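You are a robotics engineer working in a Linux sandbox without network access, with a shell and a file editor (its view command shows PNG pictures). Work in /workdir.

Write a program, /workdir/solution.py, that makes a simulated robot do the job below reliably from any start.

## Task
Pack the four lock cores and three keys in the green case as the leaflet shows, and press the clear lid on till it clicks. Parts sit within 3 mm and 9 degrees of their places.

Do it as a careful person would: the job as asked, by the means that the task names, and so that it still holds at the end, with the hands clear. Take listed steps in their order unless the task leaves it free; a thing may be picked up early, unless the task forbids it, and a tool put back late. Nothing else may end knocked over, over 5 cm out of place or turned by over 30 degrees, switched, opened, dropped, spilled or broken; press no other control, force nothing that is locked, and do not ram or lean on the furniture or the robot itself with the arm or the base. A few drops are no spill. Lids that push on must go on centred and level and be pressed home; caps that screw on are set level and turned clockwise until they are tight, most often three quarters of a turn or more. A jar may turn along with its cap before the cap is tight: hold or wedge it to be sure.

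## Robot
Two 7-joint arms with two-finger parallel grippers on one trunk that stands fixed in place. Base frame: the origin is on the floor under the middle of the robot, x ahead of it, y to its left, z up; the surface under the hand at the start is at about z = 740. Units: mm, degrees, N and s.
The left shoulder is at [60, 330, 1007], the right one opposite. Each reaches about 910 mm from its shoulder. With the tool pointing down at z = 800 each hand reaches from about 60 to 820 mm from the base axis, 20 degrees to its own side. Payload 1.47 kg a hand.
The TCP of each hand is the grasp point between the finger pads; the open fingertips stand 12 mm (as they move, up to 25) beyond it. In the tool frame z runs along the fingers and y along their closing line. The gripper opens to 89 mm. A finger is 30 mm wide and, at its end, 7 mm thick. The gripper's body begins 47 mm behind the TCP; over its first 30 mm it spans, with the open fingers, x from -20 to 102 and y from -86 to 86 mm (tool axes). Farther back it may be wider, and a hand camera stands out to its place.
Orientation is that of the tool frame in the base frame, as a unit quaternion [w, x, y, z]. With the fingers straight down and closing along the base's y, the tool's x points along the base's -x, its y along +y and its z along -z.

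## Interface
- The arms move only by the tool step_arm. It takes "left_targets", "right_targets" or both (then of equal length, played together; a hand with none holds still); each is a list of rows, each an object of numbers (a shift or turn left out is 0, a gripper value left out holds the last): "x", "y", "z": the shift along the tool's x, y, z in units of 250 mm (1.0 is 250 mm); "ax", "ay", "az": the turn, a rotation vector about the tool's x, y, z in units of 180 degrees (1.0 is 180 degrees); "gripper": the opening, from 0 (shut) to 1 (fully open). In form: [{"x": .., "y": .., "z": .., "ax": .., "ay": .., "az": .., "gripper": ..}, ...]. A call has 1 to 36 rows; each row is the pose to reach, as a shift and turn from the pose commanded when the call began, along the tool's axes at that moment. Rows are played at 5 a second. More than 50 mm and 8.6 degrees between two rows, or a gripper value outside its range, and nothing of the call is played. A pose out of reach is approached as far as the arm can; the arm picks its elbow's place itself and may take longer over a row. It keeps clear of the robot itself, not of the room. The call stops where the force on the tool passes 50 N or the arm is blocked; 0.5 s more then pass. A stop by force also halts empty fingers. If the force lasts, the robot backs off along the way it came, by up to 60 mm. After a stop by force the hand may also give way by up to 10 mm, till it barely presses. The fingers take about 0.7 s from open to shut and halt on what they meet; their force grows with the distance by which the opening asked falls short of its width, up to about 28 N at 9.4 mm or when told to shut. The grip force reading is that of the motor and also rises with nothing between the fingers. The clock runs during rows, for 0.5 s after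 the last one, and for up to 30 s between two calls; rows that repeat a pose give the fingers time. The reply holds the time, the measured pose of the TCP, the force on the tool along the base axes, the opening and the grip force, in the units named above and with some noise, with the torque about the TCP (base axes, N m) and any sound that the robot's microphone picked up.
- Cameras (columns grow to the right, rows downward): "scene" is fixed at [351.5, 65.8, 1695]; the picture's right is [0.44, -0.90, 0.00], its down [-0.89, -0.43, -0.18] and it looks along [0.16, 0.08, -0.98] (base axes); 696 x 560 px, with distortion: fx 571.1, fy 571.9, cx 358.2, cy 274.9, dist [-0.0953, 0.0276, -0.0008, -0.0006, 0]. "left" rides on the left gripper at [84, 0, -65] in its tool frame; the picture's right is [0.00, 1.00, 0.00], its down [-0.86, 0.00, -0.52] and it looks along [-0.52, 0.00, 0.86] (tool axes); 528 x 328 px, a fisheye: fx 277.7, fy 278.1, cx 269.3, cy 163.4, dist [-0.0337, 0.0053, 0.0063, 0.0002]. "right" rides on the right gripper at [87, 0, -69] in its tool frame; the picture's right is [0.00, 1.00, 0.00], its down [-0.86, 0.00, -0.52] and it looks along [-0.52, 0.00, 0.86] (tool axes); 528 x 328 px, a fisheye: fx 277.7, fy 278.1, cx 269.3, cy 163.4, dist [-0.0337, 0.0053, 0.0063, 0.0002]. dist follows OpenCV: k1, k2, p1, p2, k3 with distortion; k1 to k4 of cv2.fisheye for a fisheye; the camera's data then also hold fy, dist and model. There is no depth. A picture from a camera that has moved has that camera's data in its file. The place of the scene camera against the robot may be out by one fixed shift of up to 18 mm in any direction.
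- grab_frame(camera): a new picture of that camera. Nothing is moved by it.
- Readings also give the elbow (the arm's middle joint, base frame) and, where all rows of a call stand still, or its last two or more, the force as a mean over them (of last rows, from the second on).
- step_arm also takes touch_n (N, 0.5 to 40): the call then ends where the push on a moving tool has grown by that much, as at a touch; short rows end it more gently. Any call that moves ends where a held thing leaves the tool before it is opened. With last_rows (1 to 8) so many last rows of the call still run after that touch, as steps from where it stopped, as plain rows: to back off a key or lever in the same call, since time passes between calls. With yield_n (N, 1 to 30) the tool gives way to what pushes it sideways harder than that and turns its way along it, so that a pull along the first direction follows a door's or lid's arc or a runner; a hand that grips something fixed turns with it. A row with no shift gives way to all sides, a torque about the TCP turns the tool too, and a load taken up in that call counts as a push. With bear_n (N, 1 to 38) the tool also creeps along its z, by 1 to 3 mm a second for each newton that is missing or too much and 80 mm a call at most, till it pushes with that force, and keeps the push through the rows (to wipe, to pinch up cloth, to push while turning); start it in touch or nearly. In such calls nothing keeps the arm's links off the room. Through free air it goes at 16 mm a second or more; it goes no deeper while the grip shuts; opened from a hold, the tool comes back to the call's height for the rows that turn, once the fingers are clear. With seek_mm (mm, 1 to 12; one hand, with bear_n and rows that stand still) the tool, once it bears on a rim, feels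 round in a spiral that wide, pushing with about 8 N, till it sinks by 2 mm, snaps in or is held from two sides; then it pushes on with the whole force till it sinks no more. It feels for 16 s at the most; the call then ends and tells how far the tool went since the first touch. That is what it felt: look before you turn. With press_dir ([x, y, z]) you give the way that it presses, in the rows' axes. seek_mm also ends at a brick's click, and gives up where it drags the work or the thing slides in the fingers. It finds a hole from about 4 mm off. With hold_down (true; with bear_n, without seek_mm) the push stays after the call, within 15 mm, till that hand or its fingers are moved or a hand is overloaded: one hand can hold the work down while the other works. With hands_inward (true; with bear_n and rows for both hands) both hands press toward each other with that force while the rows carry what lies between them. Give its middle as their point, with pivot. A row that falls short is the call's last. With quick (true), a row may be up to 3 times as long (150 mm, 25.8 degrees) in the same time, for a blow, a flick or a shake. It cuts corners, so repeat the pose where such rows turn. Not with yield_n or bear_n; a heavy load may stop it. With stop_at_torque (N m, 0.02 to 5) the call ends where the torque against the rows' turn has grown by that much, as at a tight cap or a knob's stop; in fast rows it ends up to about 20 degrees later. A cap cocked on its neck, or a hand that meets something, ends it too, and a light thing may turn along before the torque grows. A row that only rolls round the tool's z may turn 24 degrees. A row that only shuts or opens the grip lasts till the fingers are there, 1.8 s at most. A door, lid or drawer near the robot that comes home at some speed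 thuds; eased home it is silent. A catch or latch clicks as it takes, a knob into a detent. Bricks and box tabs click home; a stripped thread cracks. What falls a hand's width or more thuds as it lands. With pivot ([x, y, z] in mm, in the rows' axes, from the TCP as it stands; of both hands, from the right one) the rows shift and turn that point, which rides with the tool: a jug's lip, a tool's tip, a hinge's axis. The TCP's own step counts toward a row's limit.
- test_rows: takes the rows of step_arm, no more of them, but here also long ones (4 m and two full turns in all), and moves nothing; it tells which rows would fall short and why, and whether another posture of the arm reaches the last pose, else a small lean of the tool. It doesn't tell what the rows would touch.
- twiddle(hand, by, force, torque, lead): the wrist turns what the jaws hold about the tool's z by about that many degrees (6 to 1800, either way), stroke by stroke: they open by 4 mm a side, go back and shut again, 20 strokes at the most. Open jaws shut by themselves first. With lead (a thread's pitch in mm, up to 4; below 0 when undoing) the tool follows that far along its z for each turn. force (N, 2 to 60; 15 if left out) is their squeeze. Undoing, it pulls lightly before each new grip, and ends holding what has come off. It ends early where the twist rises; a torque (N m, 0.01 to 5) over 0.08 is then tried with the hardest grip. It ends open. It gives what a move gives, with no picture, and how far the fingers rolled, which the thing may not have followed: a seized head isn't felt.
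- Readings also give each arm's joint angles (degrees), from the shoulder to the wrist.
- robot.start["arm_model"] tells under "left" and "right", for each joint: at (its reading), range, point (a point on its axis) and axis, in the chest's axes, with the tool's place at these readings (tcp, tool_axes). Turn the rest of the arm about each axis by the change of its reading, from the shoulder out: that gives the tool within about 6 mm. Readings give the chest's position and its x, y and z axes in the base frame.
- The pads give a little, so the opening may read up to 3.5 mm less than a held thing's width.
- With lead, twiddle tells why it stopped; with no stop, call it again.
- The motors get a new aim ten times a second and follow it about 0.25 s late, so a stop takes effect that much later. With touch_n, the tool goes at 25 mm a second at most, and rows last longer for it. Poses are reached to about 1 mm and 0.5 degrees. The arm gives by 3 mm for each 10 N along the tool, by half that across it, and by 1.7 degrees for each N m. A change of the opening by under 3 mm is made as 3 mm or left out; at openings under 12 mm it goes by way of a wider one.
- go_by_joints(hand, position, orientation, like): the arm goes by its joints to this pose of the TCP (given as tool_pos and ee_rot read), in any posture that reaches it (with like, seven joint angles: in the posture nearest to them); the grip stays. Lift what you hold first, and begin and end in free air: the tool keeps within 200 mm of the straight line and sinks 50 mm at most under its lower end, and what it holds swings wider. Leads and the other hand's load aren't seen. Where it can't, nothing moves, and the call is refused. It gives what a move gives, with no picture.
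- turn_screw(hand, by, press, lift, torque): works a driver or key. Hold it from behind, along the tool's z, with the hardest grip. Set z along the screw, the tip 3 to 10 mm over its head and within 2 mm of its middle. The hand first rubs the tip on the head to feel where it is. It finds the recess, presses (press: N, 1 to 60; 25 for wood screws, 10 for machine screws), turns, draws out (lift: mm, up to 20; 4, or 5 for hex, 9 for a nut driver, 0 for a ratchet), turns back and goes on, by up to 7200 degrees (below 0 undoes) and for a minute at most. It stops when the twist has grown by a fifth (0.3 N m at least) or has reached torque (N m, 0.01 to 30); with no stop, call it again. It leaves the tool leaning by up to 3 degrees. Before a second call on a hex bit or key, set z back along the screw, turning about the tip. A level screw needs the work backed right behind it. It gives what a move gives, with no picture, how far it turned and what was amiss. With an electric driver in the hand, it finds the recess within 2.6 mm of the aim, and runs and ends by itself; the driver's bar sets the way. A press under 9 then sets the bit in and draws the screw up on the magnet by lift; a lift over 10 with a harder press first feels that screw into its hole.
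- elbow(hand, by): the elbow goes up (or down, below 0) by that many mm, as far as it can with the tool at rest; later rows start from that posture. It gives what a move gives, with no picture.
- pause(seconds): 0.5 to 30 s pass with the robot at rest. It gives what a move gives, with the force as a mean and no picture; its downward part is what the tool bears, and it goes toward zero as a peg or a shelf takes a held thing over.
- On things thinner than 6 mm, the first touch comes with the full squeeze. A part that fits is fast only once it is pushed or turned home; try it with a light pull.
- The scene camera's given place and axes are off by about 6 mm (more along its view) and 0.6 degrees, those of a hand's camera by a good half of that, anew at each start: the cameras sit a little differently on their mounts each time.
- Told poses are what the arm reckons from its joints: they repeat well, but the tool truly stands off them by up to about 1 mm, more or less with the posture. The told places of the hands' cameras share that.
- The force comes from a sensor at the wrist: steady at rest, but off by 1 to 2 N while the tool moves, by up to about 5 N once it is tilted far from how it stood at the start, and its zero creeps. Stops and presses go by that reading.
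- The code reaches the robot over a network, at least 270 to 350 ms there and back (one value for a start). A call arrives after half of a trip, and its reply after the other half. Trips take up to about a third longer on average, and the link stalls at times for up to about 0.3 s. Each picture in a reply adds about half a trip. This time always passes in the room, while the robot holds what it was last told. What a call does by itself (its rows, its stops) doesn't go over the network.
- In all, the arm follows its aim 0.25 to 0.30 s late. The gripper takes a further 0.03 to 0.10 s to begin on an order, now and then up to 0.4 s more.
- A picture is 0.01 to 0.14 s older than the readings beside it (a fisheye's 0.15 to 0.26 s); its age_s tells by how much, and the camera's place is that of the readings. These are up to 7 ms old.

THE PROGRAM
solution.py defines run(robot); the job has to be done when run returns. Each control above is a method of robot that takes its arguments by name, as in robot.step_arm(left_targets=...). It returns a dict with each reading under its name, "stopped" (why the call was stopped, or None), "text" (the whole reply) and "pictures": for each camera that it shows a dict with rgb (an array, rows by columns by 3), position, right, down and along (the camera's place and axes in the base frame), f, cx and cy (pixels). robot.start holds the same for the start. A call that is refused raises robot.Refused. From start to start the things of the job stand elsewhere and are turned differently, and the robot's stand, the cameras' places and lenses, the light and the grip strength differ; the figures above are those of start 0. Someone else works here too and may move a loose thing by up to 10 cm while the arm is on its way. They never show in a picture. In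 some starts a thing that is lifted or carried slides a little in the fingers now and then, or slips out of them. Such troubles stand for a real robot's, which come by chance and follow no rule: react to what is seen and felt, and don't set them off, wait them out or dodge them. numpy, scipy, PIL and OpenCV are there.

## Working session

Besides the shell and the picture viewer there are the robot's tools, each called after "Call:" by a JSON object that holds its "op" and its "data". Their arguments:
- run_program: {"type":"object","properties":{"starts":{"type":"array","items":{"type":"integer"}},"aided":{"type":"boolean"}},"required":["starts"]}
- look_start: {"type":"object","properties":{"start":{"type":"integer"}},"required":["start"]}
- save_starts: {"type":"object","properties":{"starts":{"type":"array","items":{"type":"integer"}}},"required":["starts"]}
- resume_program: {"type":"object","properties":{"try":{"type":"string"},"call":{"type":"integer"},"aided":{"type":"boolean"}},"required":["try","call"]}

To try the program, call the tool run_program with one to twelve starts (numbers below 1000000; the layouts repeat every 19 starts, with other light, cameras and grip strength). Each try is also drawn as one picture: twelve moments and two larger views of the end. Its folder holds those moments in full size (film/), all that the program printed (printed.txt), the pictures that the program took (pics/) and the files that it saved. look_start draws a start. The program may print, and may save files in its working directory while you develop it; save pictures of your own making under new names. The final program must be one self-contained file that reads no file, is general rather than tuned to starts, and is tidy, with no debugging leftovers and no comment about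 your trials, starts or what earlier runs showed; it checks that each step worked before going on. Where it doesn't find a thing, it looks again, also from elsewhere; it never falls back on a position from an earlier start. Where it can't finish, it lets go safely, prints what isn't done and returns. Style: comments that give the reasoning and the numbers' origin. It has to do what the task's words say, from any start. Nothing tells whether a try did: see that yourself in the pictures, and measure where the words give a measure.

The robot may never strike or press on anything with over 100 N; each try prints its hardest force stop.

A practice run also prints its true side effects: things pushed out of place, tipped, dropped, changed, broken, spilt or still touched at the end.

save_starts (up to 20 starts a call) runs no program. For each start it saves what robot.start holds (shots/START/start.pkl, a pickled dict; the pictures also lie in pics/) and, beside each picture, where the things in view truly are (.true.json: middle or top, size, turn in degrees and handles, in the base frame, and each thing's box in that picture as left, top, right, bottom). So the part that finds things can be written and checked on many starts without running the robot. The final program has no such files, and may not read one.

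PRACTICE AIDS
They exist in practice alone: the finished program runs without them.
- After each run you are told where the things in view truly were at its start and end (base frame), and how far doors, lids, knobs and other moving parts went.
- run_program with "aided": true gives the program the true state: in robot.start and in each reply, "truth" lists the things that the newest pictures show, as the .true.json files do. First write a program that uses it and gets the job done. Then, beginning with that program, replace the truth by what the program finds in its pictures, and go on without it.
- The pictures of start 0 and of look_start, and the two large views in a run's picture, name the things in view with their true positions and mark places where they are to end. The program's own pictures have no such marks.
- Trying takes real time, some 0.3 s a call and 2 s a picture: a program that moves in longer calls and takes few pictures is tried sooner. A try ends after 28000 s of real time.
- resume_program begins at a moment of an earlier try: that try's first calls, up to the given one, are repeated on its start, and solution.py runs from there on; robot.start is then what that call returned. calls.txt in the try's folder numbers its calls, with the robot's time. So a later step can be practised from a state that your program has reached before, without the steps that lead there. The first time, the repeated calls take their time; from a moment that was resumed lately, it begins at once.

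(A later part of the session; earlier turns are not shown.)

```bash
cd /workdir/dev; ls; wc -l p*.py; cat build.sh final.sh; cat p5_job.py
```

```text
ba0.py
base.py
build.sh
cache_013_start40.pkl
cache_013_start42.pkl
cache_013_start43.pkl
cache_013_start44.pkl
cache_014_start38.pkl
cache_014_start40.pkl
cache_014_start41.pkl
cache_014_start42.pkl
cache_014_start43.pkl
cache_014_start46.pkl
cache_014_start47.pkl
cache_014_start48.pkl
cache_014_start49.pkl
cache_014_start50.pkl
cache_014_start51.pkl
cache_015_start58.pkl
cache_015_start60.pkl
cache_015_start66.pkl
cache_015_start67.pkl
cache_015_start68.pkl
cache_015_start69.pkl
cache_015_start71.pkl
cache_015_start72.pkl
cache_015_start74.pkl
cache_015_start75.pkl
cache_016_start76.pkl
cache_016_start81.pkl
cache_016_start82.pkl
cache_016_start85.pkl
cache_018_start86.pkl
cache_018_start88.pkl
cache_018_start89.pkl
cache_018_start90.pkl
cache_018_start93.pkl
cache_018_start94.pkl
cache_018_start95.pkl
cache_019_start88.pkl
cache_019_start94.pkl
cache_019_start96.pkl
cache_019_start97.pkl
cache_020_start102.pkl
cache_024_start114.pkl
cache_024_start122.pkl
cache_024_start127.pkl
cache_025_start133.pkl
cache_025_start134.pkl
cache_025_start136.pkl
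cache_025_start142.pkl
cache_025_start145.pkl
cam.py
cand0.pkl
cand1.pkl
ch0.pkl
ch1.pkl
collect.py
collect2.py
cov0.pkl
cov1.pkl
drops.py
ds.py
e1.py
e2.py
e3.py
e4.py
final.sh
fix.pkl
gs.py
gs2.py
gs3.py
ins.py
lg.py
m0.npy
mk3.py
o1.txt
o2.txt
old
p1_motion.py
p2_vision.py
p3_find.py
p4_things.py
p5_job.py
phys.py
poses0.pkl
poses1.pkl
raw.py
rec.py
rest0.pkl
rest1.pkl
rest2.pkl
rest3.pkl
rest4.pkl
rest5.pkl
rows.pkl
rp.py
sh.py
sheet.py
t_1.py
t_10.py
t_11.py
t_12.py
t_13.py
t_14.py
t_15.py
t_16.py
t_17.py
t_18.py
t_19.py
t_2.py
t_20.py
t_21.py
t_22.py
t_23.py
t_24.py
t_25.py
t_26.py
t_3.py
t_30.py
t_31.py
t_32.py
t_33.py
t_34.py
t_35.py
t_36.py
t_37.py
t_38.py
t_4.py
t_5.py
t_6.py
t_7.py
t_8.py
t_9.py
t_b.py
t_c.py
t_c2.py
t_cal.py
t_cal2.py
t_d.py
t_d2.py
t_d3.py
t_f.py
t_f2.py
t_g.py
t_h.py
t_k.py
t_l.py
t_ly.py
t_m.py
t_p.py
t_s.py
t_s2.py
t_s3.py
t_v.py
tr.py
tr2.py
x1.py
x2.py
x3.py
x3b.py
x4.py
x5.py
  265 p1_motion.py
  307 p2_vision.py
   91 p3_find.py
  494 p4_things.py
  614 p5_job.py
   51 phys.py
 1822 total
cd /workdir/dev; cat p1_motion.py p2_vision.py p3_find.py p4_things.py p5_job.py $1 rec.py > ../solution.py; python3 -m pyflakes ../solution.py 2>/dev/null; python3 -c "import ast;ast.parse(open('/workdir/solution.py').read())"
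cd /workdir/dev; cat p1_motion.py p2_vision.py p3_find.py p4_things.py p5_job.py | grep -v '^ *log(' > ../solution.py
python3 -c "import ast;ast.parse(open('/workdir/solution.py').read())"; grep -n "log(\|att(" ../solution.py | grep -v "np.log"; wc -l ../solution.py; awk 'length>120' ../solution.py | wc -l


# ---------------------------------------------------------------- planning

Plan = namedtuple("Plan", "cost hand grip pick place goal final")


def raised(pose, opening, height, load=()):
    """The pose, lifted till the gripper and its load (points in the tool frame) are that high."""
    lowest = pose(np.vstack([gripper_skin(round(opening)), np.reshape(load, (-1, 3))]))[:, 2].min()
    return pose.shifted(max(height - lowest, 0) * Z)


class Planner:
    """Chooses poses and ways that the arms reach and that keep clear of the room."""

    def __init__(self, room, hands):
        self.room, self.hands = room, hands
        self.rng = np.random.default_rng(0)

    def judge(self, thing):
        """A function that tells how unhandy a pose is for working on this thing: leaning, near
        the arm's limits or near other things. Infinite if it won't do."""
        blocks, cruise = self.room.blocks(thing, graze=2), self.room.cruise

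        def cost(hand, pose, opening):
            # Leaning by over 73 degrees, the arm would sweep the table.
            if pose.R[2, 2] > -0.29 or not hand.reaches(pose) or not hand.reaches(raised(pose, opening, cruise)):
                return np.inf
            gaps = self.room.gaps(pose(gripper_skin(round(opening))), blocks)
            if gaps.min() < 2:
                return np.inf
            lean, stretch = np.degrees(np.arccos(min(-pose.R[2, 2], 1))), hand.stretch(pose)
            return (lean / 10 + np.maximum(7 - gaps, 0).sum() + max(stretch - 590, 0) / 20 + max(400 - stretch, 0) / 30
                    + max(abs(hand.winding(pose) - 180) - 130, 0) / 20)

        return cost

    def stages(self, thing, seat):
        """Lists of (pose, cost) to bring the thing to, the best first: its seat, if one is given, then places
        on the table from which it is easier to go on, at worst lying as it does. With each, whether it is the seat."""
        stages = []
        if seat is not None:
            stages.append(([(pose.shifted(short * Z), short / 3) for short in thing.shorts for pose in thing.alike(seat)], True))
        for rank, attitudes in enumerate(thing.stages + [[turn(Z, yaw) @ thing.pose.R for yaw in range(0, 360, 45)]]):
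            poses = [thing.resting_on(spot, R) for spot in self.room.free_spots(thing)[:3] for R in attitudes]
            # If it has been moved before, that place did not help: chance gets a say in the next.
            extras = 2 * rank + self.rng.uniform(0, 6 * thing.moves, len(poses))
            stages.append(([(alike, extra) for pose, extra in zip(poses, extras) for alike in thing.alike(pose)], False))
        return stages

    def plans(self, thing, seat, favourite, held=None):
        """Ways to bring the thing on, the best first; held is the grip if the favourite hand has it already.
        On a hold it is brought as far as can be; with a makeshift, the grip matters more than where it gets to."""
        stages = self.stages(thing, seat)
        if held:
            sources = [(lambda: [held], stages)]
        else:
            anywhere = [goal for goals, final in stages if not final for goal in goals]
            sources = [(thing.grips, stages), (thing.makeshifts, [(anywhere, False)])]
        for source, stages in sources[::-1] if len(thing.bad_widths) % 3 == 2 else sources:
            # So that the same failing way isn't tried again, each snag also gives chance more of a say.
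            grips = [grip._replace(cost=grip.cost + self.rng.uniform(0, 3 * thing.snags)
                                   + sum(12 for width in thing.bad_widths if abs(width - grip.hold.width) < 2))
                     for grip in source()]
            yield from self.pair_up(thing, sorted(grips, key=lambda grip: grip.cost), stages, favourite, held)

    def pair_up(self, thing, grips, stages, favourite, held):
        """For stage after stage, the best plans with one of these grips, which come cheapest first."""
        cost, starts = self.judge(thing), thing.alike(thing.pose) if thing.upright else [thing.pose]

        @functools.lru_cache(maxsize=None)
        def picks(hand, index):
            poses = [start @ grips[index].tool for start in starts]
            priced = [(0, hand.aim)] if held else [(cost(hand, pose, grips[index].hold.opening), pose) for pose in poses]
            priced = [(price, pose) for price, pose in priced if price < np.inf]
            return priced if priced and (held or thing.passed_by(grips[index])) else []

        for goals, final in stages:
            plans = []
            for (index, grip), hand in itertools.product(enumerate(grips), [favourite] if held else self.hands):
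                if any(plan.cost < grip.cost for plan in plans) or len(plans) > 100:
                    break
                if (final and not thing.fit_to_pack(grip)) or not picks(hand, index):
                    continue
                choices = []
                for goal, extra in goals if grip.shift is None else [(thing.pose.shifted(grip.shift), 0)]:
                    place = raised(goal @ grip.tool, grip.hold.release, TABLE + 0.5)
                    drop = place.p[2] - goal(grip.tool.p)[2]  # where the fingers meet the table first
                    if drop < 12:
                        extra += drop / 2 + grip.cost + (hand is not favourite) + cost(hand, place, grip.hold.release)
                        choices += [Plan(price + extra + abs(hand.winding(pick) - hand.winding(place)) / 200, hand,
                                         grip, pick, place, goal, final) for price, pick in picks(hand, index)]
                plans += sorted((plan for plan in choices if plan.cost < np.inf), key=lambda plan: plan.cost)[:2]
            yield from sorted(plans, key=lambda plan: plan.cost)[:10]

    def fingertips_on(self, hand, thing):
        """The handiest pose, with its cost, that has the shut fingertips on the middle of the thing's top."""
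        cost, yaw, options = self.judge(thing), split(hand.aim.R)[0], []
        for R in [hand.aim.R] + [attitude(yaw + spin, pitch) for spin in range(0, 360, 30) for pitch in range(-30, 31, 10)]:
            tips = corners((-15, -7, fingertip(0)), (15, 7, fingertip(0))) @ R.T
            pose = Pose(thing.pose.p - tips[tips[:, 2] < tips[:, 2].min() + 0.5].mean(0), R)
            options.append((cost(hand, pose, 0) + hand.aim.gap(pose)[1] / 30, pose))
        return min(options, key=lambda option: option[0])

    def viewpoints(self, hand, target, like, distance, count):
        """Up to count poses that see the target ahead of the fingers from different sides, the
        first as like the given attitude as can be."""
        outward, found, sights = np.cross(unit((target - hand.shoulder) * [1, 1, 0]), Z), [], []
        blocks, cruise, points = self.room.blocks(), self.room.cruise, gripper_skin(round(hand.opening))
        changes = itertools.product(range(0, 41, 5), range(-180, 180, 20), range(-60, 41, 10))
        for lean, spin, tilt in sorted(changes, key=lambda c: c[0] + abs(c[1]) / 4 + abs(c[2])):
            R = turn(outward, lean) @ turn(Z, spin) @ like @ turn(Y, -tilt)
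            pose = Pose(target - R @ (10, 0, distance), R)
            sight = unit(pose(CAMERA) - target)
            if (R[2, 2] < -0.72 and sight[2] > 0.7 and all(sight @ other < 0.88 for other in sights)
                    and hand.reaches(pose) and hand.reaches(raised(pose, hand.opening, cruise))
                    and self.room.gaps(pose(points), blocks).min() > 12):
                found.append(pose)
                sights.append(sight)
                if len(found) == count:
                    break
        return found

    def ways(self, hand, goal, thing=None, load=()):
        """Lists of poses that lead up, over and down to the goal: straight, higher, or with the
        turn made in the open, in front of the case."""
        points = np.vstack([gripper_skin(round(hand.opening)), np.reshape(load, (-1, 3))])
        blocks, start = self.room.blocks(thing), hand.aim
        a, b = (raised(pose, hand.opening, self.room.cruise, load) for pose in (start, goal))
        least = min(10, *(self.room.gaps(pose(points), blocks).min() - 1 for pose in (a, b)))
        middle = (a.p + b.p) / 2
        detours = [[], [Pose(middle + 50 * Z, a.R), Pose(middle + 50 * Z, b.R)]]
        for ahead, up in ((-60, 30), (-160, 70)):
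            spot = [self.room.board.p[0] + ahead, np.clip(middle[1], -150, 150), max(a.p[2], b.p[2]) + up]
            detours.append([Pose(spot, a.R), Pose(spot, b.R)])
        for detour in detours:
            if all(hand.stretch(pose) < REACH + 6 and self.room.gaps(pose(points), blocks).min() > least
                   for pose in hand.path(a, detour + [b], 25)):
                yield [pose for pose in [a] + detour + [b] if min(pose.gap(start)[0], pose.gap(goal)[0]) > 1] + [goal]


# ---------------------------------------------------------------- the job

class Job:
    def __init__(self, robot):
        self.robot = robot
        self.hands = [Hand(robot, "left"), Hand(robot, "right")]
        self.busy = None  # the one arm that is not parked
        self.room = self.planner = None
        self.held = None  # the thing in the busy hand, and the grip
        self.surveys = 0

    @property
    def to_do(self):
        packed = Counter(thing.name for thing in self.room.things if thing.packed) if self.room else Counter()
        return list((Counter(ORDER) - packed).elements())

    # ---- moving about

    @staticmethod
    def parking(hand):
        """Beside the board and well above it, clear of the other arm and of the scene camera's view."""
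        return Pose((580, 440 * hand.sign, 990), attitude(90 * hand.sign))

    def park(self):
        hand = self.busy
        if hand is not None:
            self.travel(hand, self.parking(hand))
            if abs(hand.joints[2]) > 25:
                hand.reset_posture(self.parking(hand))
            self.busy = None

    def take_turn(self, hand):
        if self.busy is not hand:
            self.park()
        self.busy = hand

    def load(self):
        """The held thing, and points all over it in the tool frame."""
        if self.held is None:
            return None, ()
        thing, grip = self.held
        return thing, grip.tool.inverse()(thing.points)

    def rise(self, hand, height=None):
        goal = raised(hand.aim, hand.opening, height or self.room.cruise, self.load()[1])
        if goal.p[2] > hand.aim.p[2] + 0.5:
            hand.move(goal, step=25)

    def travel(self, hand, goal):
        self.take_turn(hand)
        hand.raise_elbow()
        for way in self.planner.ways(hand, goal, *self.load()):
            if hand.can_follow(way):
                return hand.move(*way)
        raise Trouble(f"no clear way for the {hand.side} arm")

    def open_to(self, hand, opening):
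        """Takes the hand up to where its fingers can move freely, and sets them."""
        self.take_turn(hand)
        self.rise(hand)
        if abs(hand.opening - opening) > 3:
            hand.set_opening(opening)

    # ---- finding things

    def look_at(self, hand, target, like, distance, count=1):
        """Up to count pictures of the target from different sides, the last with the hand about as in like."""
        views = []
        self.take_turn(hand)
        for pose in self.planner.viewpoints(hand, target, like, distance, count)[::-1]:
            way = next(filter(hand.can_follow, self.planner.ways(hand, pose)), None)
            if way is not None:
                hand.move(*way)
                views.append(hand.look())
                hand.raise_elbow()
        return views

    def find_kit(self):
        for hand in self.hands:
            hand.reset_posture(self.parking(hand))
        board = find_board([View(self.robot.grab_frame(camera="scene")["pictures"]["scene"])])
        for hand, x in itertools.product(self.hands, (520, 400)):
            if board is None:
                hand.move(Pose((x, 120 * hand.sign, 1080), attitude(90 * hand.sign, -15)))
                board = find_board([hand.look()])
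                hand.move(self.parking(hand))
        if board is None:
            raise Trouble("the kit's board was not found")
        self.room = Room(board @ Pose((*CASE_ON_BOARD, FOAM - BOARD)))
        self.planner = Planner(self.room, self.hands)
< truncated lines 407-491 >
...None))
            thing.lost = score < thing.least
            if not thing.lost and not half:
                return
        thing.pose, thing.least = Pose(last), max(thing.least - 0.05, 0.4)  # next time, try fainter finds
        raise Trouble(f"a {thing.name} is nowhere to be seen")

    # ---- handling

    def choose(self, thing, seat):
        """The best plan that the robot can follow, or None."""
        for plan in self.planner.plans(thing, seat, self.busy):
            self.take_turn(plan.hand)
            over = [raised(pose, plan.grip.hold.opening, self.room.cruise) for pose in (plan.pick, plan.place)]
            if plan.hand.can_follow([over[0], plan.pick, over[0], over[1], plan.place]):
                log("plan", thing.name, plan.hand.side, "hold", ([h is plan.grip.hold for h in thing.holds]+[True]).index(True), round(plan.grip.cost), round(plan.grip.hold.width,1), "low" * int(plan.grip.low), "final", plan.final, "cost", round(plan.cost, 1), "pick", att(plan.pick), "place", att(plan.place), "goal", (plan.goal.p - self.room.case.p).round(1))
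                return plan
            log("refused", plan.hand.side, att(plan.pick), att(plan.place))
        return None

    @staticmethod
    def miss(thing, text):
        thing.failures.append(thing.middle)
        thing.lost = True
        return Trouble(text)

    def come_down(self, thing, plan):
        """Brings the fingers down beside the thing, after a last look that it is still there."""
        hand, grip, hold = plan.hand, plan.grip, plan.grip.hold
        self.open_to(hand, hold.opening)
        self.travel(hand, raised(plan.pick, hold.opening, min(self.room.cruise, thing.block().top + 25)))
        if not thing.shows_in(hand.look()) and thing.snags % 3 < 2:
            raise Trouble(f"the {thing.name} seems to have been moved")
        thing.bad_widths.append(hold.width)
        if grip.low:
            # The arm's height is good to 1 mm only: feel for the ground, so that the fingertips,
            # which swing out as they shut, will just brush it.
            swing = fingertip(hold.width) - fingertip(hand.opening)
            if hand.feel(plan.pick.shifted(3 * Z), 4, 5) and not hand.feel(plan.pick.shifted(-(3 + swing) * Z), 2.5, 0.7):
                log("ground", (hand.pose.p - plan.pick.p).round(1), hand.force)
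                hand.move(hand.aim.shifted((swing - 0.6) * Z))
        else:
            hand.feel(plan.pick, 5, 5)
        hand.rest()
        if hand.pose.p[2] > plan.pick.p[2] + 3.5:
            raise self.miss(thing, f"the fingers met something on the way to the {thing.name}")

    def push(self, thing, plan):
        """Slides the thing out of a tight place. It may turn off on the way, so it is then looked for."""
        hand, shift = plan.hand, plan.grip.shift
        self.come_down(thing, plan)
        start = hand.aim.shifted(0.8 * Z)
        hand.move(start)
        hand.feel(start.shifted(shift), 6, 4)
        log("pushed", shift.round(), (hand.pose.p - start.p).round(1), hand.force)
        thing.failures.append(thing.middle)
        thing.pose, thing.lost = thing.pose.shifted(hand.pose.p - start.p), True
        hand.move(hand.aim.shifted(-3 * unit(shift) + 2 * Z))
        self.rise(hand)

    def pick(self, thing, plan):
        hand, grip, hold = plan.hand, plan.grip, plan.grip.hold
        self.come_down(thing, plan)
        off = plan.pick.inverse()(hand.pose.p)
        hand.set_opening(0)
        log("gripped", hand.opening, hand.squeeze, hand.force, "off", off.round(1))
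        # A scooped thing may turn to fit the jaws, and the lid may be held at a slant.
        least = 1.5 if hold.cost == SCOOP else hold.width - 2.2
        if not least < hand.opening < hold.width + (hold.width / 5 + 1.5 if hold.cost > 2 else 1.5):
            raise self.miss(thing, f"the grip on the {thing.name} reads {hand.opening} mm")
        # The jaws centre it; along the pads it is wherever the hand came to rest.
        self.held = thing, grip._replace(tool=grip.tool @ Pose(off * [1, 0, 1]), hold=hold._replace(width=hand.opening))
        self.rise(hand)
        self.check_hold(hand)
        thing.failures, thing.bad_widths, thing.least = [], [], type(thing).least

    def holding(self, hand):
        return self.held is not None and hand.opening > 0.6 * self.held[1].hold.width

    def check_hold(self, hand):
        if not self.holding(hand):
            raise Trouble(f"the {self.held[0].name} slipped out of the fingers")

    def let_go(self, hand, pose):
        thing, grip = self.held
        hand.set_opening(grip.hold.release)
        thing.pose, self.held = pose, None

    def set_down(self, hand, goal):
        """Sets the held thing down by touch."""
        place = goal @ self.held[1].tool
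        self.travel(hand, place.shifted(25 * Z))
        self.check_hold(hand)
        if hand.feel(place.shifted(8 * Z), 4, 5):
            hand.feel(place.shifted(-10 * Z), 3, 1.2)
        log("set down", (hand.pose.p - place.p).round(1), hand.force, hand.opening)
        self.let_go(hand, goal)
        self.rise(hand)

    def aim_at_case(self, hand):
        """How the case stands off its noted pose, as this arm reckons it in this posture."""
        view, (held, load) = hand.look(), self.load()
        if not isinstance(held, Lid):
            view.hide(hand.pose(load))
        for thing in self.room.things:
            if thing.packed:
                view.hide(thing.pose(corners((*thing.box[0][:2], thing.depth - thing.height), thing.box[1])))
        case, agreement = fit_case([view], hand.case)
        log("case", (case.p - hand.case.p).round(1), round(case.yaw - hand.case.yaw, 2), round(agreement, 2))
        if agreement < 0.5:  # the board is loose, and may have been shoved
            guesses = [hand.case.shifted((x, y, 0)) for x in range(-36, 37, 6) for y in range(-36, 37, 6)]
            case, agreement = max((fit_case([view], guess, (6, 3, 1.5)) for guess in guesses), key=lambda fit: fit[1])
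            log("case sought", (case.p - hand.case.p).round(1), round(case.yaw - hand.case.yaw, 2), round(agreement, 2))
        if agreement < 0.5:
            case = hand.case
        off, shove = case @ self.room.case.inverse(), case @ hand.case.inverse()
        if case.gap(hand.case)[0] > 4:
            self.room.place(shove @ self.room.case)
            for arm in self.hands:
                arm.case = shove @ arm.case
            for thing in self.room.things:
                thing.pose = shove @ thing.pose
        return off

    def insert(self, hand, goal):
        """Puts the held thing into its seat. Where it lands on the rim instead, it is lifted
        and tried a little aside, mostly along the pads, where it may have slid."""
        thing, grip = self.held
        self.travel(hand, raised(goal @ grip.tool, hand.opening, self.room.cruise, self.load()[1]))
        self.check_hold(hand)
        way_in = FOAM - (goal.p[2] - thing.height)
        goal = self.aim_at_case(hand) @ goal
        place = goal @ grip.tool
        along, across = unit(np.cross(place.R[:, 1], Z)), unit(place.R[:, 1] * [1, 1, 0])
        hand.move(place.shifted((hand.aim.p[2] - place.p[2]) * Z))
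        hand.feel(place.shifted((way_in + 6) * Z), 4, 5)
        hand.rest()
        hand.aim = hand.pose
        # A key that is held by its edges pivots under a small push, and its slot is narrow that way.
        delicate, misses = grip.hold.cost > 0, []
        force, step, scale = (2.5, 0.7, 0.5) if delicate else (7, 1.5, 1)
        for a, b in SEARCH:
            spot = place.shifted(scale * a * along + b * across)
            hand.move(spot.shifted((hand.aim.p[2] - spot.p[2]) * Z))
            arrived = hand.feel(spot, force, step)
            self.check_hold(hand)
            depth = way_in - (hand.pose.p[2] - spot.p[2])
            log("poke", a, b, arrived, round(depth, 1), "of", round(way_in, 1), hand.force, (hand.pose.p - spot.p).round(1))
            if arrived or depth > max(misses, default=2) + 4:
                return self.let_go(hand, goal.shifted((way_in - thing.depth) * Z))
            misses.append(depth)
            if delicate and depth > misses[0] + 2:
                break
            hand.move(hand.aim.shifted((3 + max(depth, 0)) * Z))
        raise Trouble(f"the {thing.name} did not go into its seat")

    def touch_top(self, hand, top):
        """Comes down with shut fingers till they touch; returns how far above top (a pose) that was."""
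        if hand.feel(top.shifted(4 * Z), 3, 3):
            hand.feel(top.shifted(-6 * Z), 2.5, 1)
        return hand.pose.p[2] - top.p[2]

    def press_home(self, hand, thing):
        """Feels with the shut fingertips how high the thing stands in its seat, and presses it down
        if need be. Tells whether it is home: at its height, and the lid after a click."""
        self.open_to(hand, 0)
        cost, top = self.planner.fingertips_on(hand, thing)
        if cost == np.inf:
            raise Trouble(f"the {thing.name} in the case is out of reach")
        self.travel(hand, top.shifted(22 * Z))
        proud, clicks = self.touch_top(hand, top), isinstance(thing, Lid)
        log("felt", round(proud, 1), hand.force, att(top))
        if -3 < proud < thing.depth - 2 and (clicks or proud > 1.5):
            for _ in range(30):  # the arm gives 0.3 mm per N, so each step adds about 5 N at most
                hand.play([hand.aim.shifted(-1.5 * Z)], tolerance=20)
                log("press", hand.force, round(hand.pose.p[2] - top.p[2], 1), hand.heard, hand.stopped)
                if hand.stopped or abs(hand.force[2]) > thing.push - 4 or (clicks and "snap" in hand.heard):
                    break
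            hand.move(top.shifted((max(proud, 0) + 5) * Z))
            proud = self.touch_top(hand, top)
            log("felt again", round(proud, 1))
        self.rise(hand)
        return -5 < proud < 2.5 and (not clicks or "snap" in hand.heard)

    def recover(self):
        """Gets the busy hand empty and up. What it still holds is set down on the table."""
        hand = self.busy
        if hand is None:
            return
        if self.held is not None:
            thing, grip = self.held
            hand.rest()
            if self.holding(hand):
                self.rise(hand)
                for plan in itertools.islice(self.planner.plans(thing, None, hand, grip), 1):
                    return self.set_down(hand, plan.goal)
            thing.pose, thing.lost, self.held = hand.pose @ grip.tool.inverse(), True, None
        if hand.squeeze > 5:
            hand.set_opening(hand.opening + 8)
        self.rise(hand)

    def free_seats(self, thing):
        seats = thing.nests()[:len(thing.seats)]
        if isinstance(thing, Key):
            seats = seats[2:] if thing.brass else seats[:2]
        return [seat for seat in seats if all(other.pose.gap(seat)[0] > 8 for other in self.room.things if other.packed)]

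    def advance(self, thing):
        """One move with the thing: into its seat if that can be, else to where it is easier to take."""
        seats = self.free_seats(thing)
        if not thing.lost:
            self.inspect(thing, self.choose(thing, seats[0]))
        if thing.lost:
            self.hunt(thing)
        sunk = [seat for seat in seats if thing.upright and np.linalg.norm((thing.pose.p - seat.p)[:2]) < 4]
        if sunk and thing.snags % 3 == 1:
            hand, thing.pose = self.busy, sunk[0]
        else:
            seat, measurer = sunk[0] if sunk else seats[0], self.busy
            plan = self.choose(thing, seat)
            if plan is not None and plan.hand is not measurer:
                if self.inspect(thing, plan) < thing.least:
                    raise Trouble(f"the {thing.name} is not where it was")
                plan = self.choose(thing, seat)
            if plan is None:
                raise self.miss(thing, f"there is no way to get at the {thing.name}")
            if plan.grip.shift is not None:
                return self.push(thing, plan)
            hand = plan.hand
            self.pick(thing, plan)
            if not plan.final:
                thing.snags, thing.moves = 0, thing.moves + 1
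                return self.set_down(hand, plan.goal)
            hand.heard = ""
            self.insert(hand, plan.goal)
        thing.packed = self.press_home(hand, thing)
        if not thing.packed:
            thing.lost = True
            raise Trouble(f"the {thing.name} is not home in its seat")

    def attempt(self, step, thing):
        """One try at a step. After a mishap nothing that is packed can be taken for granted:
        fishing for a dropped key may pull up its neighbours."""
        try:
            self.recover()
            step(thing)
        except (Trouble, self.robot.Refused) as trouble:
            print(f"{trouble}; trying again")
            thing.snags += 1
            for other in self.room.things:
                other.unsure = other.unsure or other.packed

    def confirm(self, thing):
        thing.packed = self.press_home(self.nearest(thing.middle), thing)
        thing.lost, thing.unsure = not thing.packed, False

    def pack(self, name):
        """Brings one more thing of this name into the case: the easiest, and another if that one snags often."""
        things = sorted((thing for thing in self.room.things if thing.name == name and not thing.packed),
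                        key=lambda thing: (thing.lost, not thing.upright, -thing.pose.p[1]))
        for _ in range(24):
            thing = min(things, key=lambda thing: thing.snags // 4)
            self.attempt(self.advance, thing)
            if thing.packed:
                return
        raise Trouble(f"gave up on a {name}")

    def run(self):
        self.find_kit()
        self.take_stock()
        for _ in range(2 * len(ORDER)):
            for thing in self.room.things:
                if self.to_do == [Lid.name] and thing.unsure:
                    self.attempt(self.confirm, thing)
            self.pack(self.to_do[0])
            if not self.to_do:
                return self.park()
        raise Trouble("packed things keep coming out again")


ORDER = [Core.name] * 4 + ["black key"] * 2 + ["brass key", Lid.name]  # as in the leaflet
SEARCH = ([(0, 0), (2, 0), (-2, 0), (0, 1.5), (0, -1.5), (4, 0), (-4, 0), (2, 1.5), (-2, -1.5), (2, -1.5), (-2, 1.5)]
          + [(a * sign, 0) for a in (6, 8, 10) for sign in (1, -1)])


def run(robot):
    job = Job(robot)
    try:
        job.run()
        print("The cores and keys are packed and the lid has clicked.")
    except (Trouble, robot.Refused) as trouble:
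        print(f"Stopped: {trouble}. Not done: {', '.join(job.to_do) or 'parking the arm'}.")
        for _ in range(3):
            try:
                job.recover()
                return job.park()
            except (Trouble, robot.Refused) as trouble:
                print(f"The hand is not clear yet: {trouble}.")
```

```bash
cd /workdir/dev; sed -n 243,335p p5_job.py
```

```text
            views = []
            for like in (attitude(yaw, -20), attitude(yaw, 10), attitude(180, -10), attitude(-yaw)):
                views += self.look_at(hand, self.room.case.p, like, distance / 2)
            result = calibrate(views, self.room.case)
            if result is not None:
                hand.mount, hand.case = result
                return self.room.place(hand.case)
        raise Trouble(f"the {hand.side} hand's camera did not find the case")

    def sweep(self, hand):
        """Pictures from above of this hand's half of the table, each survey from other places."""
        views, (ahead, aside) = [], [(-30, 0), (-120, -55), (20, 30), (-170, 0)][self.surveys % 4]
        self.open_to(hand, FULL_OPENING)
        for y in (0, 110, 220, 330):
            target = self.room.board((ahead, (y + aside) * hand.sign, 0))
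            views += self.look_at(hand, target, attitude(90 * hand.sign, -20), 190)
        return views

    def survey(self):
        self.surveys += 1
        return [view for hand in sorted(self.hands, key=lambda hand: hand is not self.busy) for view in self.sweep(hand)]

    def take_stock(self):
        """Notes where the things are. The keys' stands are part of the board."""
        room, views = self.room, []
        for hand in self.hands[::-1]:
            self.calibrate(hand)
            views += self.sweep(hand)
        room.leaflet = find_leaflet(views, room.board) or room.leaflet
        room.things = [Key(room, room.case @ Pose(top, Key.standing[0]), top[0] > 0) for top in KEY_STANDS]
        for key in room.things:
            key.lost = False
        for kind, count in ((Lid, 1), (Core, len(HOLES))):
            things = [kind(room, room.case) for _ in range(count)]
            for thing, (score, pose) in zip(things, things[0].sightings(views, *room.whole, 1)):
                thing.pose, thing.lost = pose, score < thing.least
                log("stock", thing.name, round(score, 2), thing.middle.round(), thing.upright)
            room.things += things

    def nearest(self, point):
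        return min(self.hands, key=lambda hand: np.linalg.norm(point - hand.shoulder) - 40 * (hand is self.busy))

    def inspect(self, thing, plan=None):
        """Measures the thing from close by, last from about where the plan's hand will take it,
        so that the arm's own errors cancel. Returns its likeness; it is lost if that is too low."""
        plain = thing.upright and not thing.lost
        hand = plan.hand if plan else self.nearest(thing.middle)
        self.open_to(hand, plan.grip.hold.opening if plan and plain else 40)
        like = attitude(split(plan.pick.R)[0] if plan else 90 * hand.sign, -10)
        views = self.look_at(hand, thing.pose.p if plain else thing.middle, plan.pick.R if plan and plain else like,
                             thing.distance, 2 if plain else 4)
        score = thing.measure(views, 1 if plain else 3) if len(views) > 1 else 0
        thing.lost = bool(score < thing.least)
        log("measured", thing.name, len(views), round(score, 2), "LOST" * int(thing.lost), thing.middle.round(1), "tilt", round(np.degrees(np.arccos(np.clip(thing.pose.R[2, 2], -1, 1)))), round(heading(thing.pose.R[:, 2])))
        return score

    def hunt(self, thing):
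        """Looks for a lost thing round where it was last, then all over the table. Clutter can
        pass for it, but only just: such a find is taken only if nothing better turns up."""
        last, finds = np.r_[thing.middle[:2], BOARD], []
        hand = self.nearest(last)
        self.open_to(hand, FULL_OPENING)
        views = self.look_at(hand, last, attitude(90 * hand.sign, -20), 170, 4)
        for half, kinds, margin in ((70, 3, 0.05), (135, 2, -0.04), (None, 2, -0.04), (None, 2, -0.04)):
            patch = (last, (half, half)) if half else self.room.whole
            sightings = thing.sightings(views if half else self.survey(), *patch, kinds)
            log("hunt", thing.name, half, len(views), [(round(s, 2), p(thing.centre).round().astype(int).tolist()) for s, p in sightings[:4]])
            for score, pose in sightings[:3]:
                if score > thing.least + margin and all(pose.gap(find)[0] > 8 for _, find in finds):
                    thing.pose, thing.lost = pose, True
                    finds.append((self.inspect(thing), thing.pose))
                    thing.failures += [thing.middle] * thing.lost
                    if finds[-1][0] > thing.least + 0.1:
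                        return
            score, thing.pose = max(finds, key=lambda find: find[0], default=(0, None))
            thing.lost = score < thing.least
            if not thing.lost and not half:
                return
        thing.pose, thing.least = Pose(last), max(thing.least - 0.05, 0.4)  # next time, try fainter finds
        raise Trouble(f"a {thing.name} is nowhere to be seen")

    # ---- handling

    def choose(self, thing, seat):
        """The best plan that the robot can follow, or None."""
        for plan in self.planner.plans(thing, seat, self.busy):
            self.take_turn(plan.hand)
            over = [raised(pose, plan.grip.hold.opening, self.room.cruise) for pose in (plan.pick, plan.place)]
            if plan.hand.can_follow([over[0], plan.pick, over[0], over[1], plan.place]):
                log("plan", thing.name, plan.hand.side, "hold", ([h is plan.grip.hold for h in thing.holds]+[True]).index(True), round(plan.grip.cost), round(plan.grip.hold.width,1), "low" * int(plan.grip.low), "final", plan.final, "cost", round(plan.cost, 1), "pick", att(plan.pick), "place", att(plan.place), "goal", (plan.goal.p - self.room.case.p).round(1))
                return plan
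            log("refused", plan.hand.side, att(plan.pick), att(plan.place))
        return None
```

```bash
cd /workdir/dev; cat p1_motion.py
```

```text
"""Pack four lock cores and three keys in the green case and press its lid on."""
import functools
import itertools
from collections import Counter, namedtuple

import cv2
import numpy as np
from scipy.optimize import least_squares
from scipy.spatial.transform import Rotation

X, Y, Z = np.eye(3)


class Trouble(Exception):
    """A step did not work; the text says which."""


# ---------------------------------------------------------------- geometry

def turn(axis, degrees):
    return cv2.Rodrigues(np.radians(degrees) * np.asarray(axis, float))[0]


def unit(v):
    v = np.asarray(v, float)
    return v / np.maximum(np.linalg.norm(v, axis=-1, keepdims=True), 1e-9)


def wrap(degrees, period=360):
    return (degrees + period / 2) % period - period / 2


def heading(v):
    return np.degrees(np.arctan2(v[1], v[0]))


def spoke(degrees):
    return np.array([np.cos(np.radians(degrees)), np.sin(np.radians(degrees)), 0])


def corners(low, high):
    return np.array(list(itertools.product(*zip(low, high))), float)


class Pose:
    """A place and an attitude; a @ b is b, given in a's frame, seen from outside."""

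    def __init__(self, p=(0, 0, 0), R=np.eye(3)):
        self.p, self.R = np.array(p, float), np.array(R, float)

    def __matmul__(self, other):
        return Pose(self.p + self.R @ other.p, self.R @ other.R)

    def __call__(self, points):
        return np.asarray(points, float) @ self.R.T + self.p

    def inverse(self):
        return Pose(-self.R.T @ self.p, self.R.T)

    def shifted(self, by):
        return Pose(self.p + by, self.R)

    def toward(self, other, share):
        twist = Rotation.from_matrix(self.R.T @ other.R).as_rotvec()
        return Pose(self.p + share * (other.p - self.p),
                    self.R @ Rotation.from_rotvec(share * twist).as_matrix())

    def gap(self, other):
        """Distance (mm) and angle (degrees) to another pose."""
        return (np.linalg.norm(other.p - self.p),
                np.degrees(Rotation.from_matrix(self.R.T @ other.R).magnitude()))

    @property
    def yaw(self):
        return heading(self.R[:, 0])


def level(p, yaw=0.0):
    return Pose(p, turn(Z, yaw))


FINGERS_DOWN = np.diag([-1.0, 1.0, -1.0])


def attitude(yaw, pitch=0.0, roll=0.0):
    """Tool attitude. At yaw 0 the fingers close along y and the camera is on the robot's
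    side; pitch leans the hand about the closing line, above 0 toward its camera."""
    return turn(Z, yaw) @ turn(X, roll) @ turn(Y, -pitch) @ FINGERS_DOWN


def split(R):
    """An attitude as a yaw (degrees) and then a lean (a level rotation vector)."""
    axis = np.cross(-Z, R[:, 2])
    lean = unit(axis) * np.arctan2(np.linalg.norm(axis), -R[2, 2])
    return heading((Rotation.from_rotvec(-lean).as_matrix() @ R @ FINGERS_DOWN)[:, 0]), lean


# ---------------------------------------------------------------- the arms

FULL_OPENING = 88.8
CAMERA = (85, 0, -67)  # a hand's camera in the tool frame, near enough for planning
REACH = 628  # shoulder to wrist joint; the arm is straight at 649 and is driven to about 638
WRIST_BACK, WRIST_ASIDE = 247, 76  # the wrist joint from the TCP, from the arm model
WRIST_GAP = 25  # the last joint ends about where the camera faces the shoulder: stay this far off


def fingertip(opening):
    """How far the fingertips stand beyond the TCP (they swing on links; found by touch)."""
    return np.interp(opening, [0, 17, 25, 40, 62, 75, 89], [24.8, 25.3, 25.2, 24.3, 20.8, 17.5, 12.3])


def gripper_boxes(opening):
    """The gripper as boxes (low, high) in the tool frame: the body, the camera, the wrist, and
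    each finger's end, shank and links (from the data sheet and the hand's own pictures)."""
    tip, half = fingertip(opening), opening / 2
    boxes = [((-20, -52, -150), (38, 52, -50)), ((66, -18, -100), (104, 18, -47)), ((-45, -45, -260), (45, 45, -120))]
    for wide, near, far, high, low in ((15, 0, 7, 0, 43), (11, 6, 13.5, 7.5, 43), (15, -3, 24, 40, 58),
                                       (15, -3, 46 - half / 10, 56, 100)):
        for side in (-1, 1):
            y0, y1 = sorted((side * (half + near), side * (half + far)))
            boxes.append(((-wide, y0, tip - low), (wide, y1, tip - high)))
    return boxes


def skin(low, high, spacing):
    """Points all over the surface of a box."""
    axes = [np.linspace(a, b, int(np.ceil((b - a) / spacing)) + 1) for a, b in zip(low, high)]
    points = np.stack(np.meshgrid(*axes), -1).reshape(-1, 3)
    return points[(np.isclose(points, low) | np.isclose(points, high)).any(1)]


@functools.lru_cache(maxsize=None)
def gripper_skin(opening):
    """Closest together on the fingers, which go between things."""
    return np.vstack([skin(*box, spacing) for box, spacing in
                      zip(gripper_boxes(opening), (18, 13, 45, 4.5, 4.5, 7.5, 7.5, 15, 15, 22, 22))])


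# What is learnt of a hand's camera at each start: the error of its told place, and its colour cast.
Mount = namedtuple("Mount", "fix cast")


class Hand:
    """One arm, driven by poses in the base frame."""

    def __init__(self, robot, side):
        self.robot, self.side = robot, side
        self.sign = 1 if side == "left" else -1
        chest = Pose(robot.start["chest position"], np.array(robot.start["chest axes"]).T)
        self.shoulder = chest(robot.start["arm_model"][side]["point"][0])
        self.heard = ""
        self.read(robot.start)
        self.aim = self.pose
        self.settled = False
        self.mount = Mount(Pose(), np.ones(3))
        self.case = None  # the case's pose as this arm reckons it

    def read(self, reply):
        w, x, y, z = reply[self.side + "_ee_rot"]
        self.pose = Pose(reply[self.side + "_tool_pos"], Rotation.from_quat([x, y, z, w]).as_matrix())
        self.opening = reply[self.side + "_gripper_width"]
        self.squeeze = reply[self.side + "_finger_force"]
        self.force = np.array(reply[self.side + "_force"], float)
        self.joints = reply[self.side + "_joint angles"]
        self.stopped = reply["stopped"]
        self.heard += str(reply.get("heard", ""))

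    def stretch(self, pose):
        """Distance from the shoulder to the wrist joint, with that joint on the near side."""
        wrist = pose.p - WRIST_BACK * pose.R[:, 2] - self.shoulder
        along = wrist @ pose.R[:, 2]
        return np.hypot(along, np.linalg.norm(wrist - along * pose.R[:, 2]) - WRIST_ASIDE)

    def winding(self, pose):
        """The last joint's angle, 0 to 360 from one of its ends to the other."""
        return (split(pose.R)[0] - heading(pose.p - self.shoulder)) % 360

    def reaches(self, pose):
        return self.stretch(pose) < REACH and WRIST_GAP < self.winding(pose) < 360 - WRIST_GAP

    def route(self, start, goal, step, swing):
        """Poses from start to goal, turning the way round that the last joint allows."""
        (yaw0, lean0), (yaw1, lean1) = split(start.R), split(goal.R)
        spin = wrap(yaw1 - yaw0)
        spin += 360 * round((self.winding(goal) - self.winding(start) - spin) / 360)
        angle = np.hypot(spin, np.degrees(np.linalg.norm(lean1 - lean0)))
        count = max(1, int(np.ceil(max(start.gap(goal)[0] / step, angle / swing))))
        return [Pose(start.p + t * (goal.p - start.p),
                     Rotation.from_rotvec(lean0 + t * (lean1 - lean0)).as_matrix() @ attitude(yaw0 + t * spin))
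                for t in np.arange(1, count + 1) / count]

    def rows(self, poses, opening=None):
        rows, twist = [], np.zeros(3)
        for pose in poses:
            step = self.aim.inverse() @ pose
            short = Rotation.from_matrix(step.R).as_rotvec() / np.pi
            # Past half a turn, the rotation vector has to keep growing, not flip over.
            twist = min((short, short - 2 * unit(short)), key=lambda v: np.linalg.norm(v - twist))
            values = np.r_[step.p / 250, twist]
            rows.append(dict(zip(("x", "y", "z", "ax", "ay", "az"), map(float, values))))
            if opening is not None:
                rows[-1]["gripper"] = float(np.clip(opening / FULL_OPENING, 0, 1))
        return rows

    def play(self, poses, opening=None, tolerance=5, **options):
        """Runs through the poses; tells whether the arm got to the last one unstopped."""
        self.settled = False
        for first in range(0, len(poses), 36):
            part = poses[first:first + 36]
            self.read(self.robot.step_arm(**{self.side + "_targets": self.rows(part, opening)}, **options))
            distance, angle = self.pose.gap(part[-1])
            if self.stopped or distance > tolerance or angle > 3:
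                self.aim = self.pose
                return False
            self.aim = part[-1]
        return True

    def path(self, start, goals, step=40, swing=7.5):
        poses = [start]
        for goal in goals:
            poses += self.route(poses[-1], goal, step, swing)
        return poses[1:]

    def can_follow(self, goals):
        """Asks the robot, which also knows its joints' ends, its trunk and the other arm."""
        rows = self.rows(self.path(self.aim, goals, 400, 45)[:36])
        return "fall short" not in self.robot.test_rows(**{self.side + "_targets": rows})["text"]

    def move(self, *goals, step=40):
        if not self.play(self.path(self.aim, goals, step)):
            raise Trouble(f"the {self.side} arm was stopped on its way ({self.stopped})")

    def feel(self, goal, force, step):
        """Goes straight to the goal unless it touches something; tells whether it got there."""
        return self.play(self.path(self.aim, [goal], step), touch_n=force)

    def rest(self):
        """Lets the arm settle. The joints move in steps worth half a millimetre, so the
        record of the commanded pose is drawn only part of the way to each reading."""
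        if not self.settled:
            self.read(self.robot.pause(seconds=0.5))
            self.aim = self.aim.toward(self.pose, 1.0 if self.aim.gap(self.pose)[0] > 1.5 else 0.3)
            self.settled = True

    def set_opening(self, opening):
        self.play([self.aim], opening, tolerance=20)  # fingers that shut on the ground push the arm up

    def reset_posture(self, pose):
        """Goes to the pose by the joints, into the plain posture with the elbow up."""
        x, y, z, w = Rotation.from_matrix(pose.R).as_quat()
        like = [-self.sign * heading(pose.p - self.shoulder), 15, 0, 95, 0, 70,
                self.sign * (self.winding(pose) - 180)]
        self.read(self.robot.go_by_joints(hand=self.side, position=pose.p.tolist(),
                                          orientation=[w, x, y, z], like=[float(a) for a in like]))
        self.aim, self.settled = self.pose, False

    def raise_elbow(self):
        """The elbow drifts sideways over many turns of the hand, which costs reach."""
        if abs(self.joints[2]) > 35:
            self.read(self.robot.elbow(hand=self.side, by=150))

    def look(self):
        self.rest()
        picture = self.robot.grab_frame(camera=self.side)["pictures"][self.side]
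        return View(picture, self.mount, self.pose, self.opening)
```

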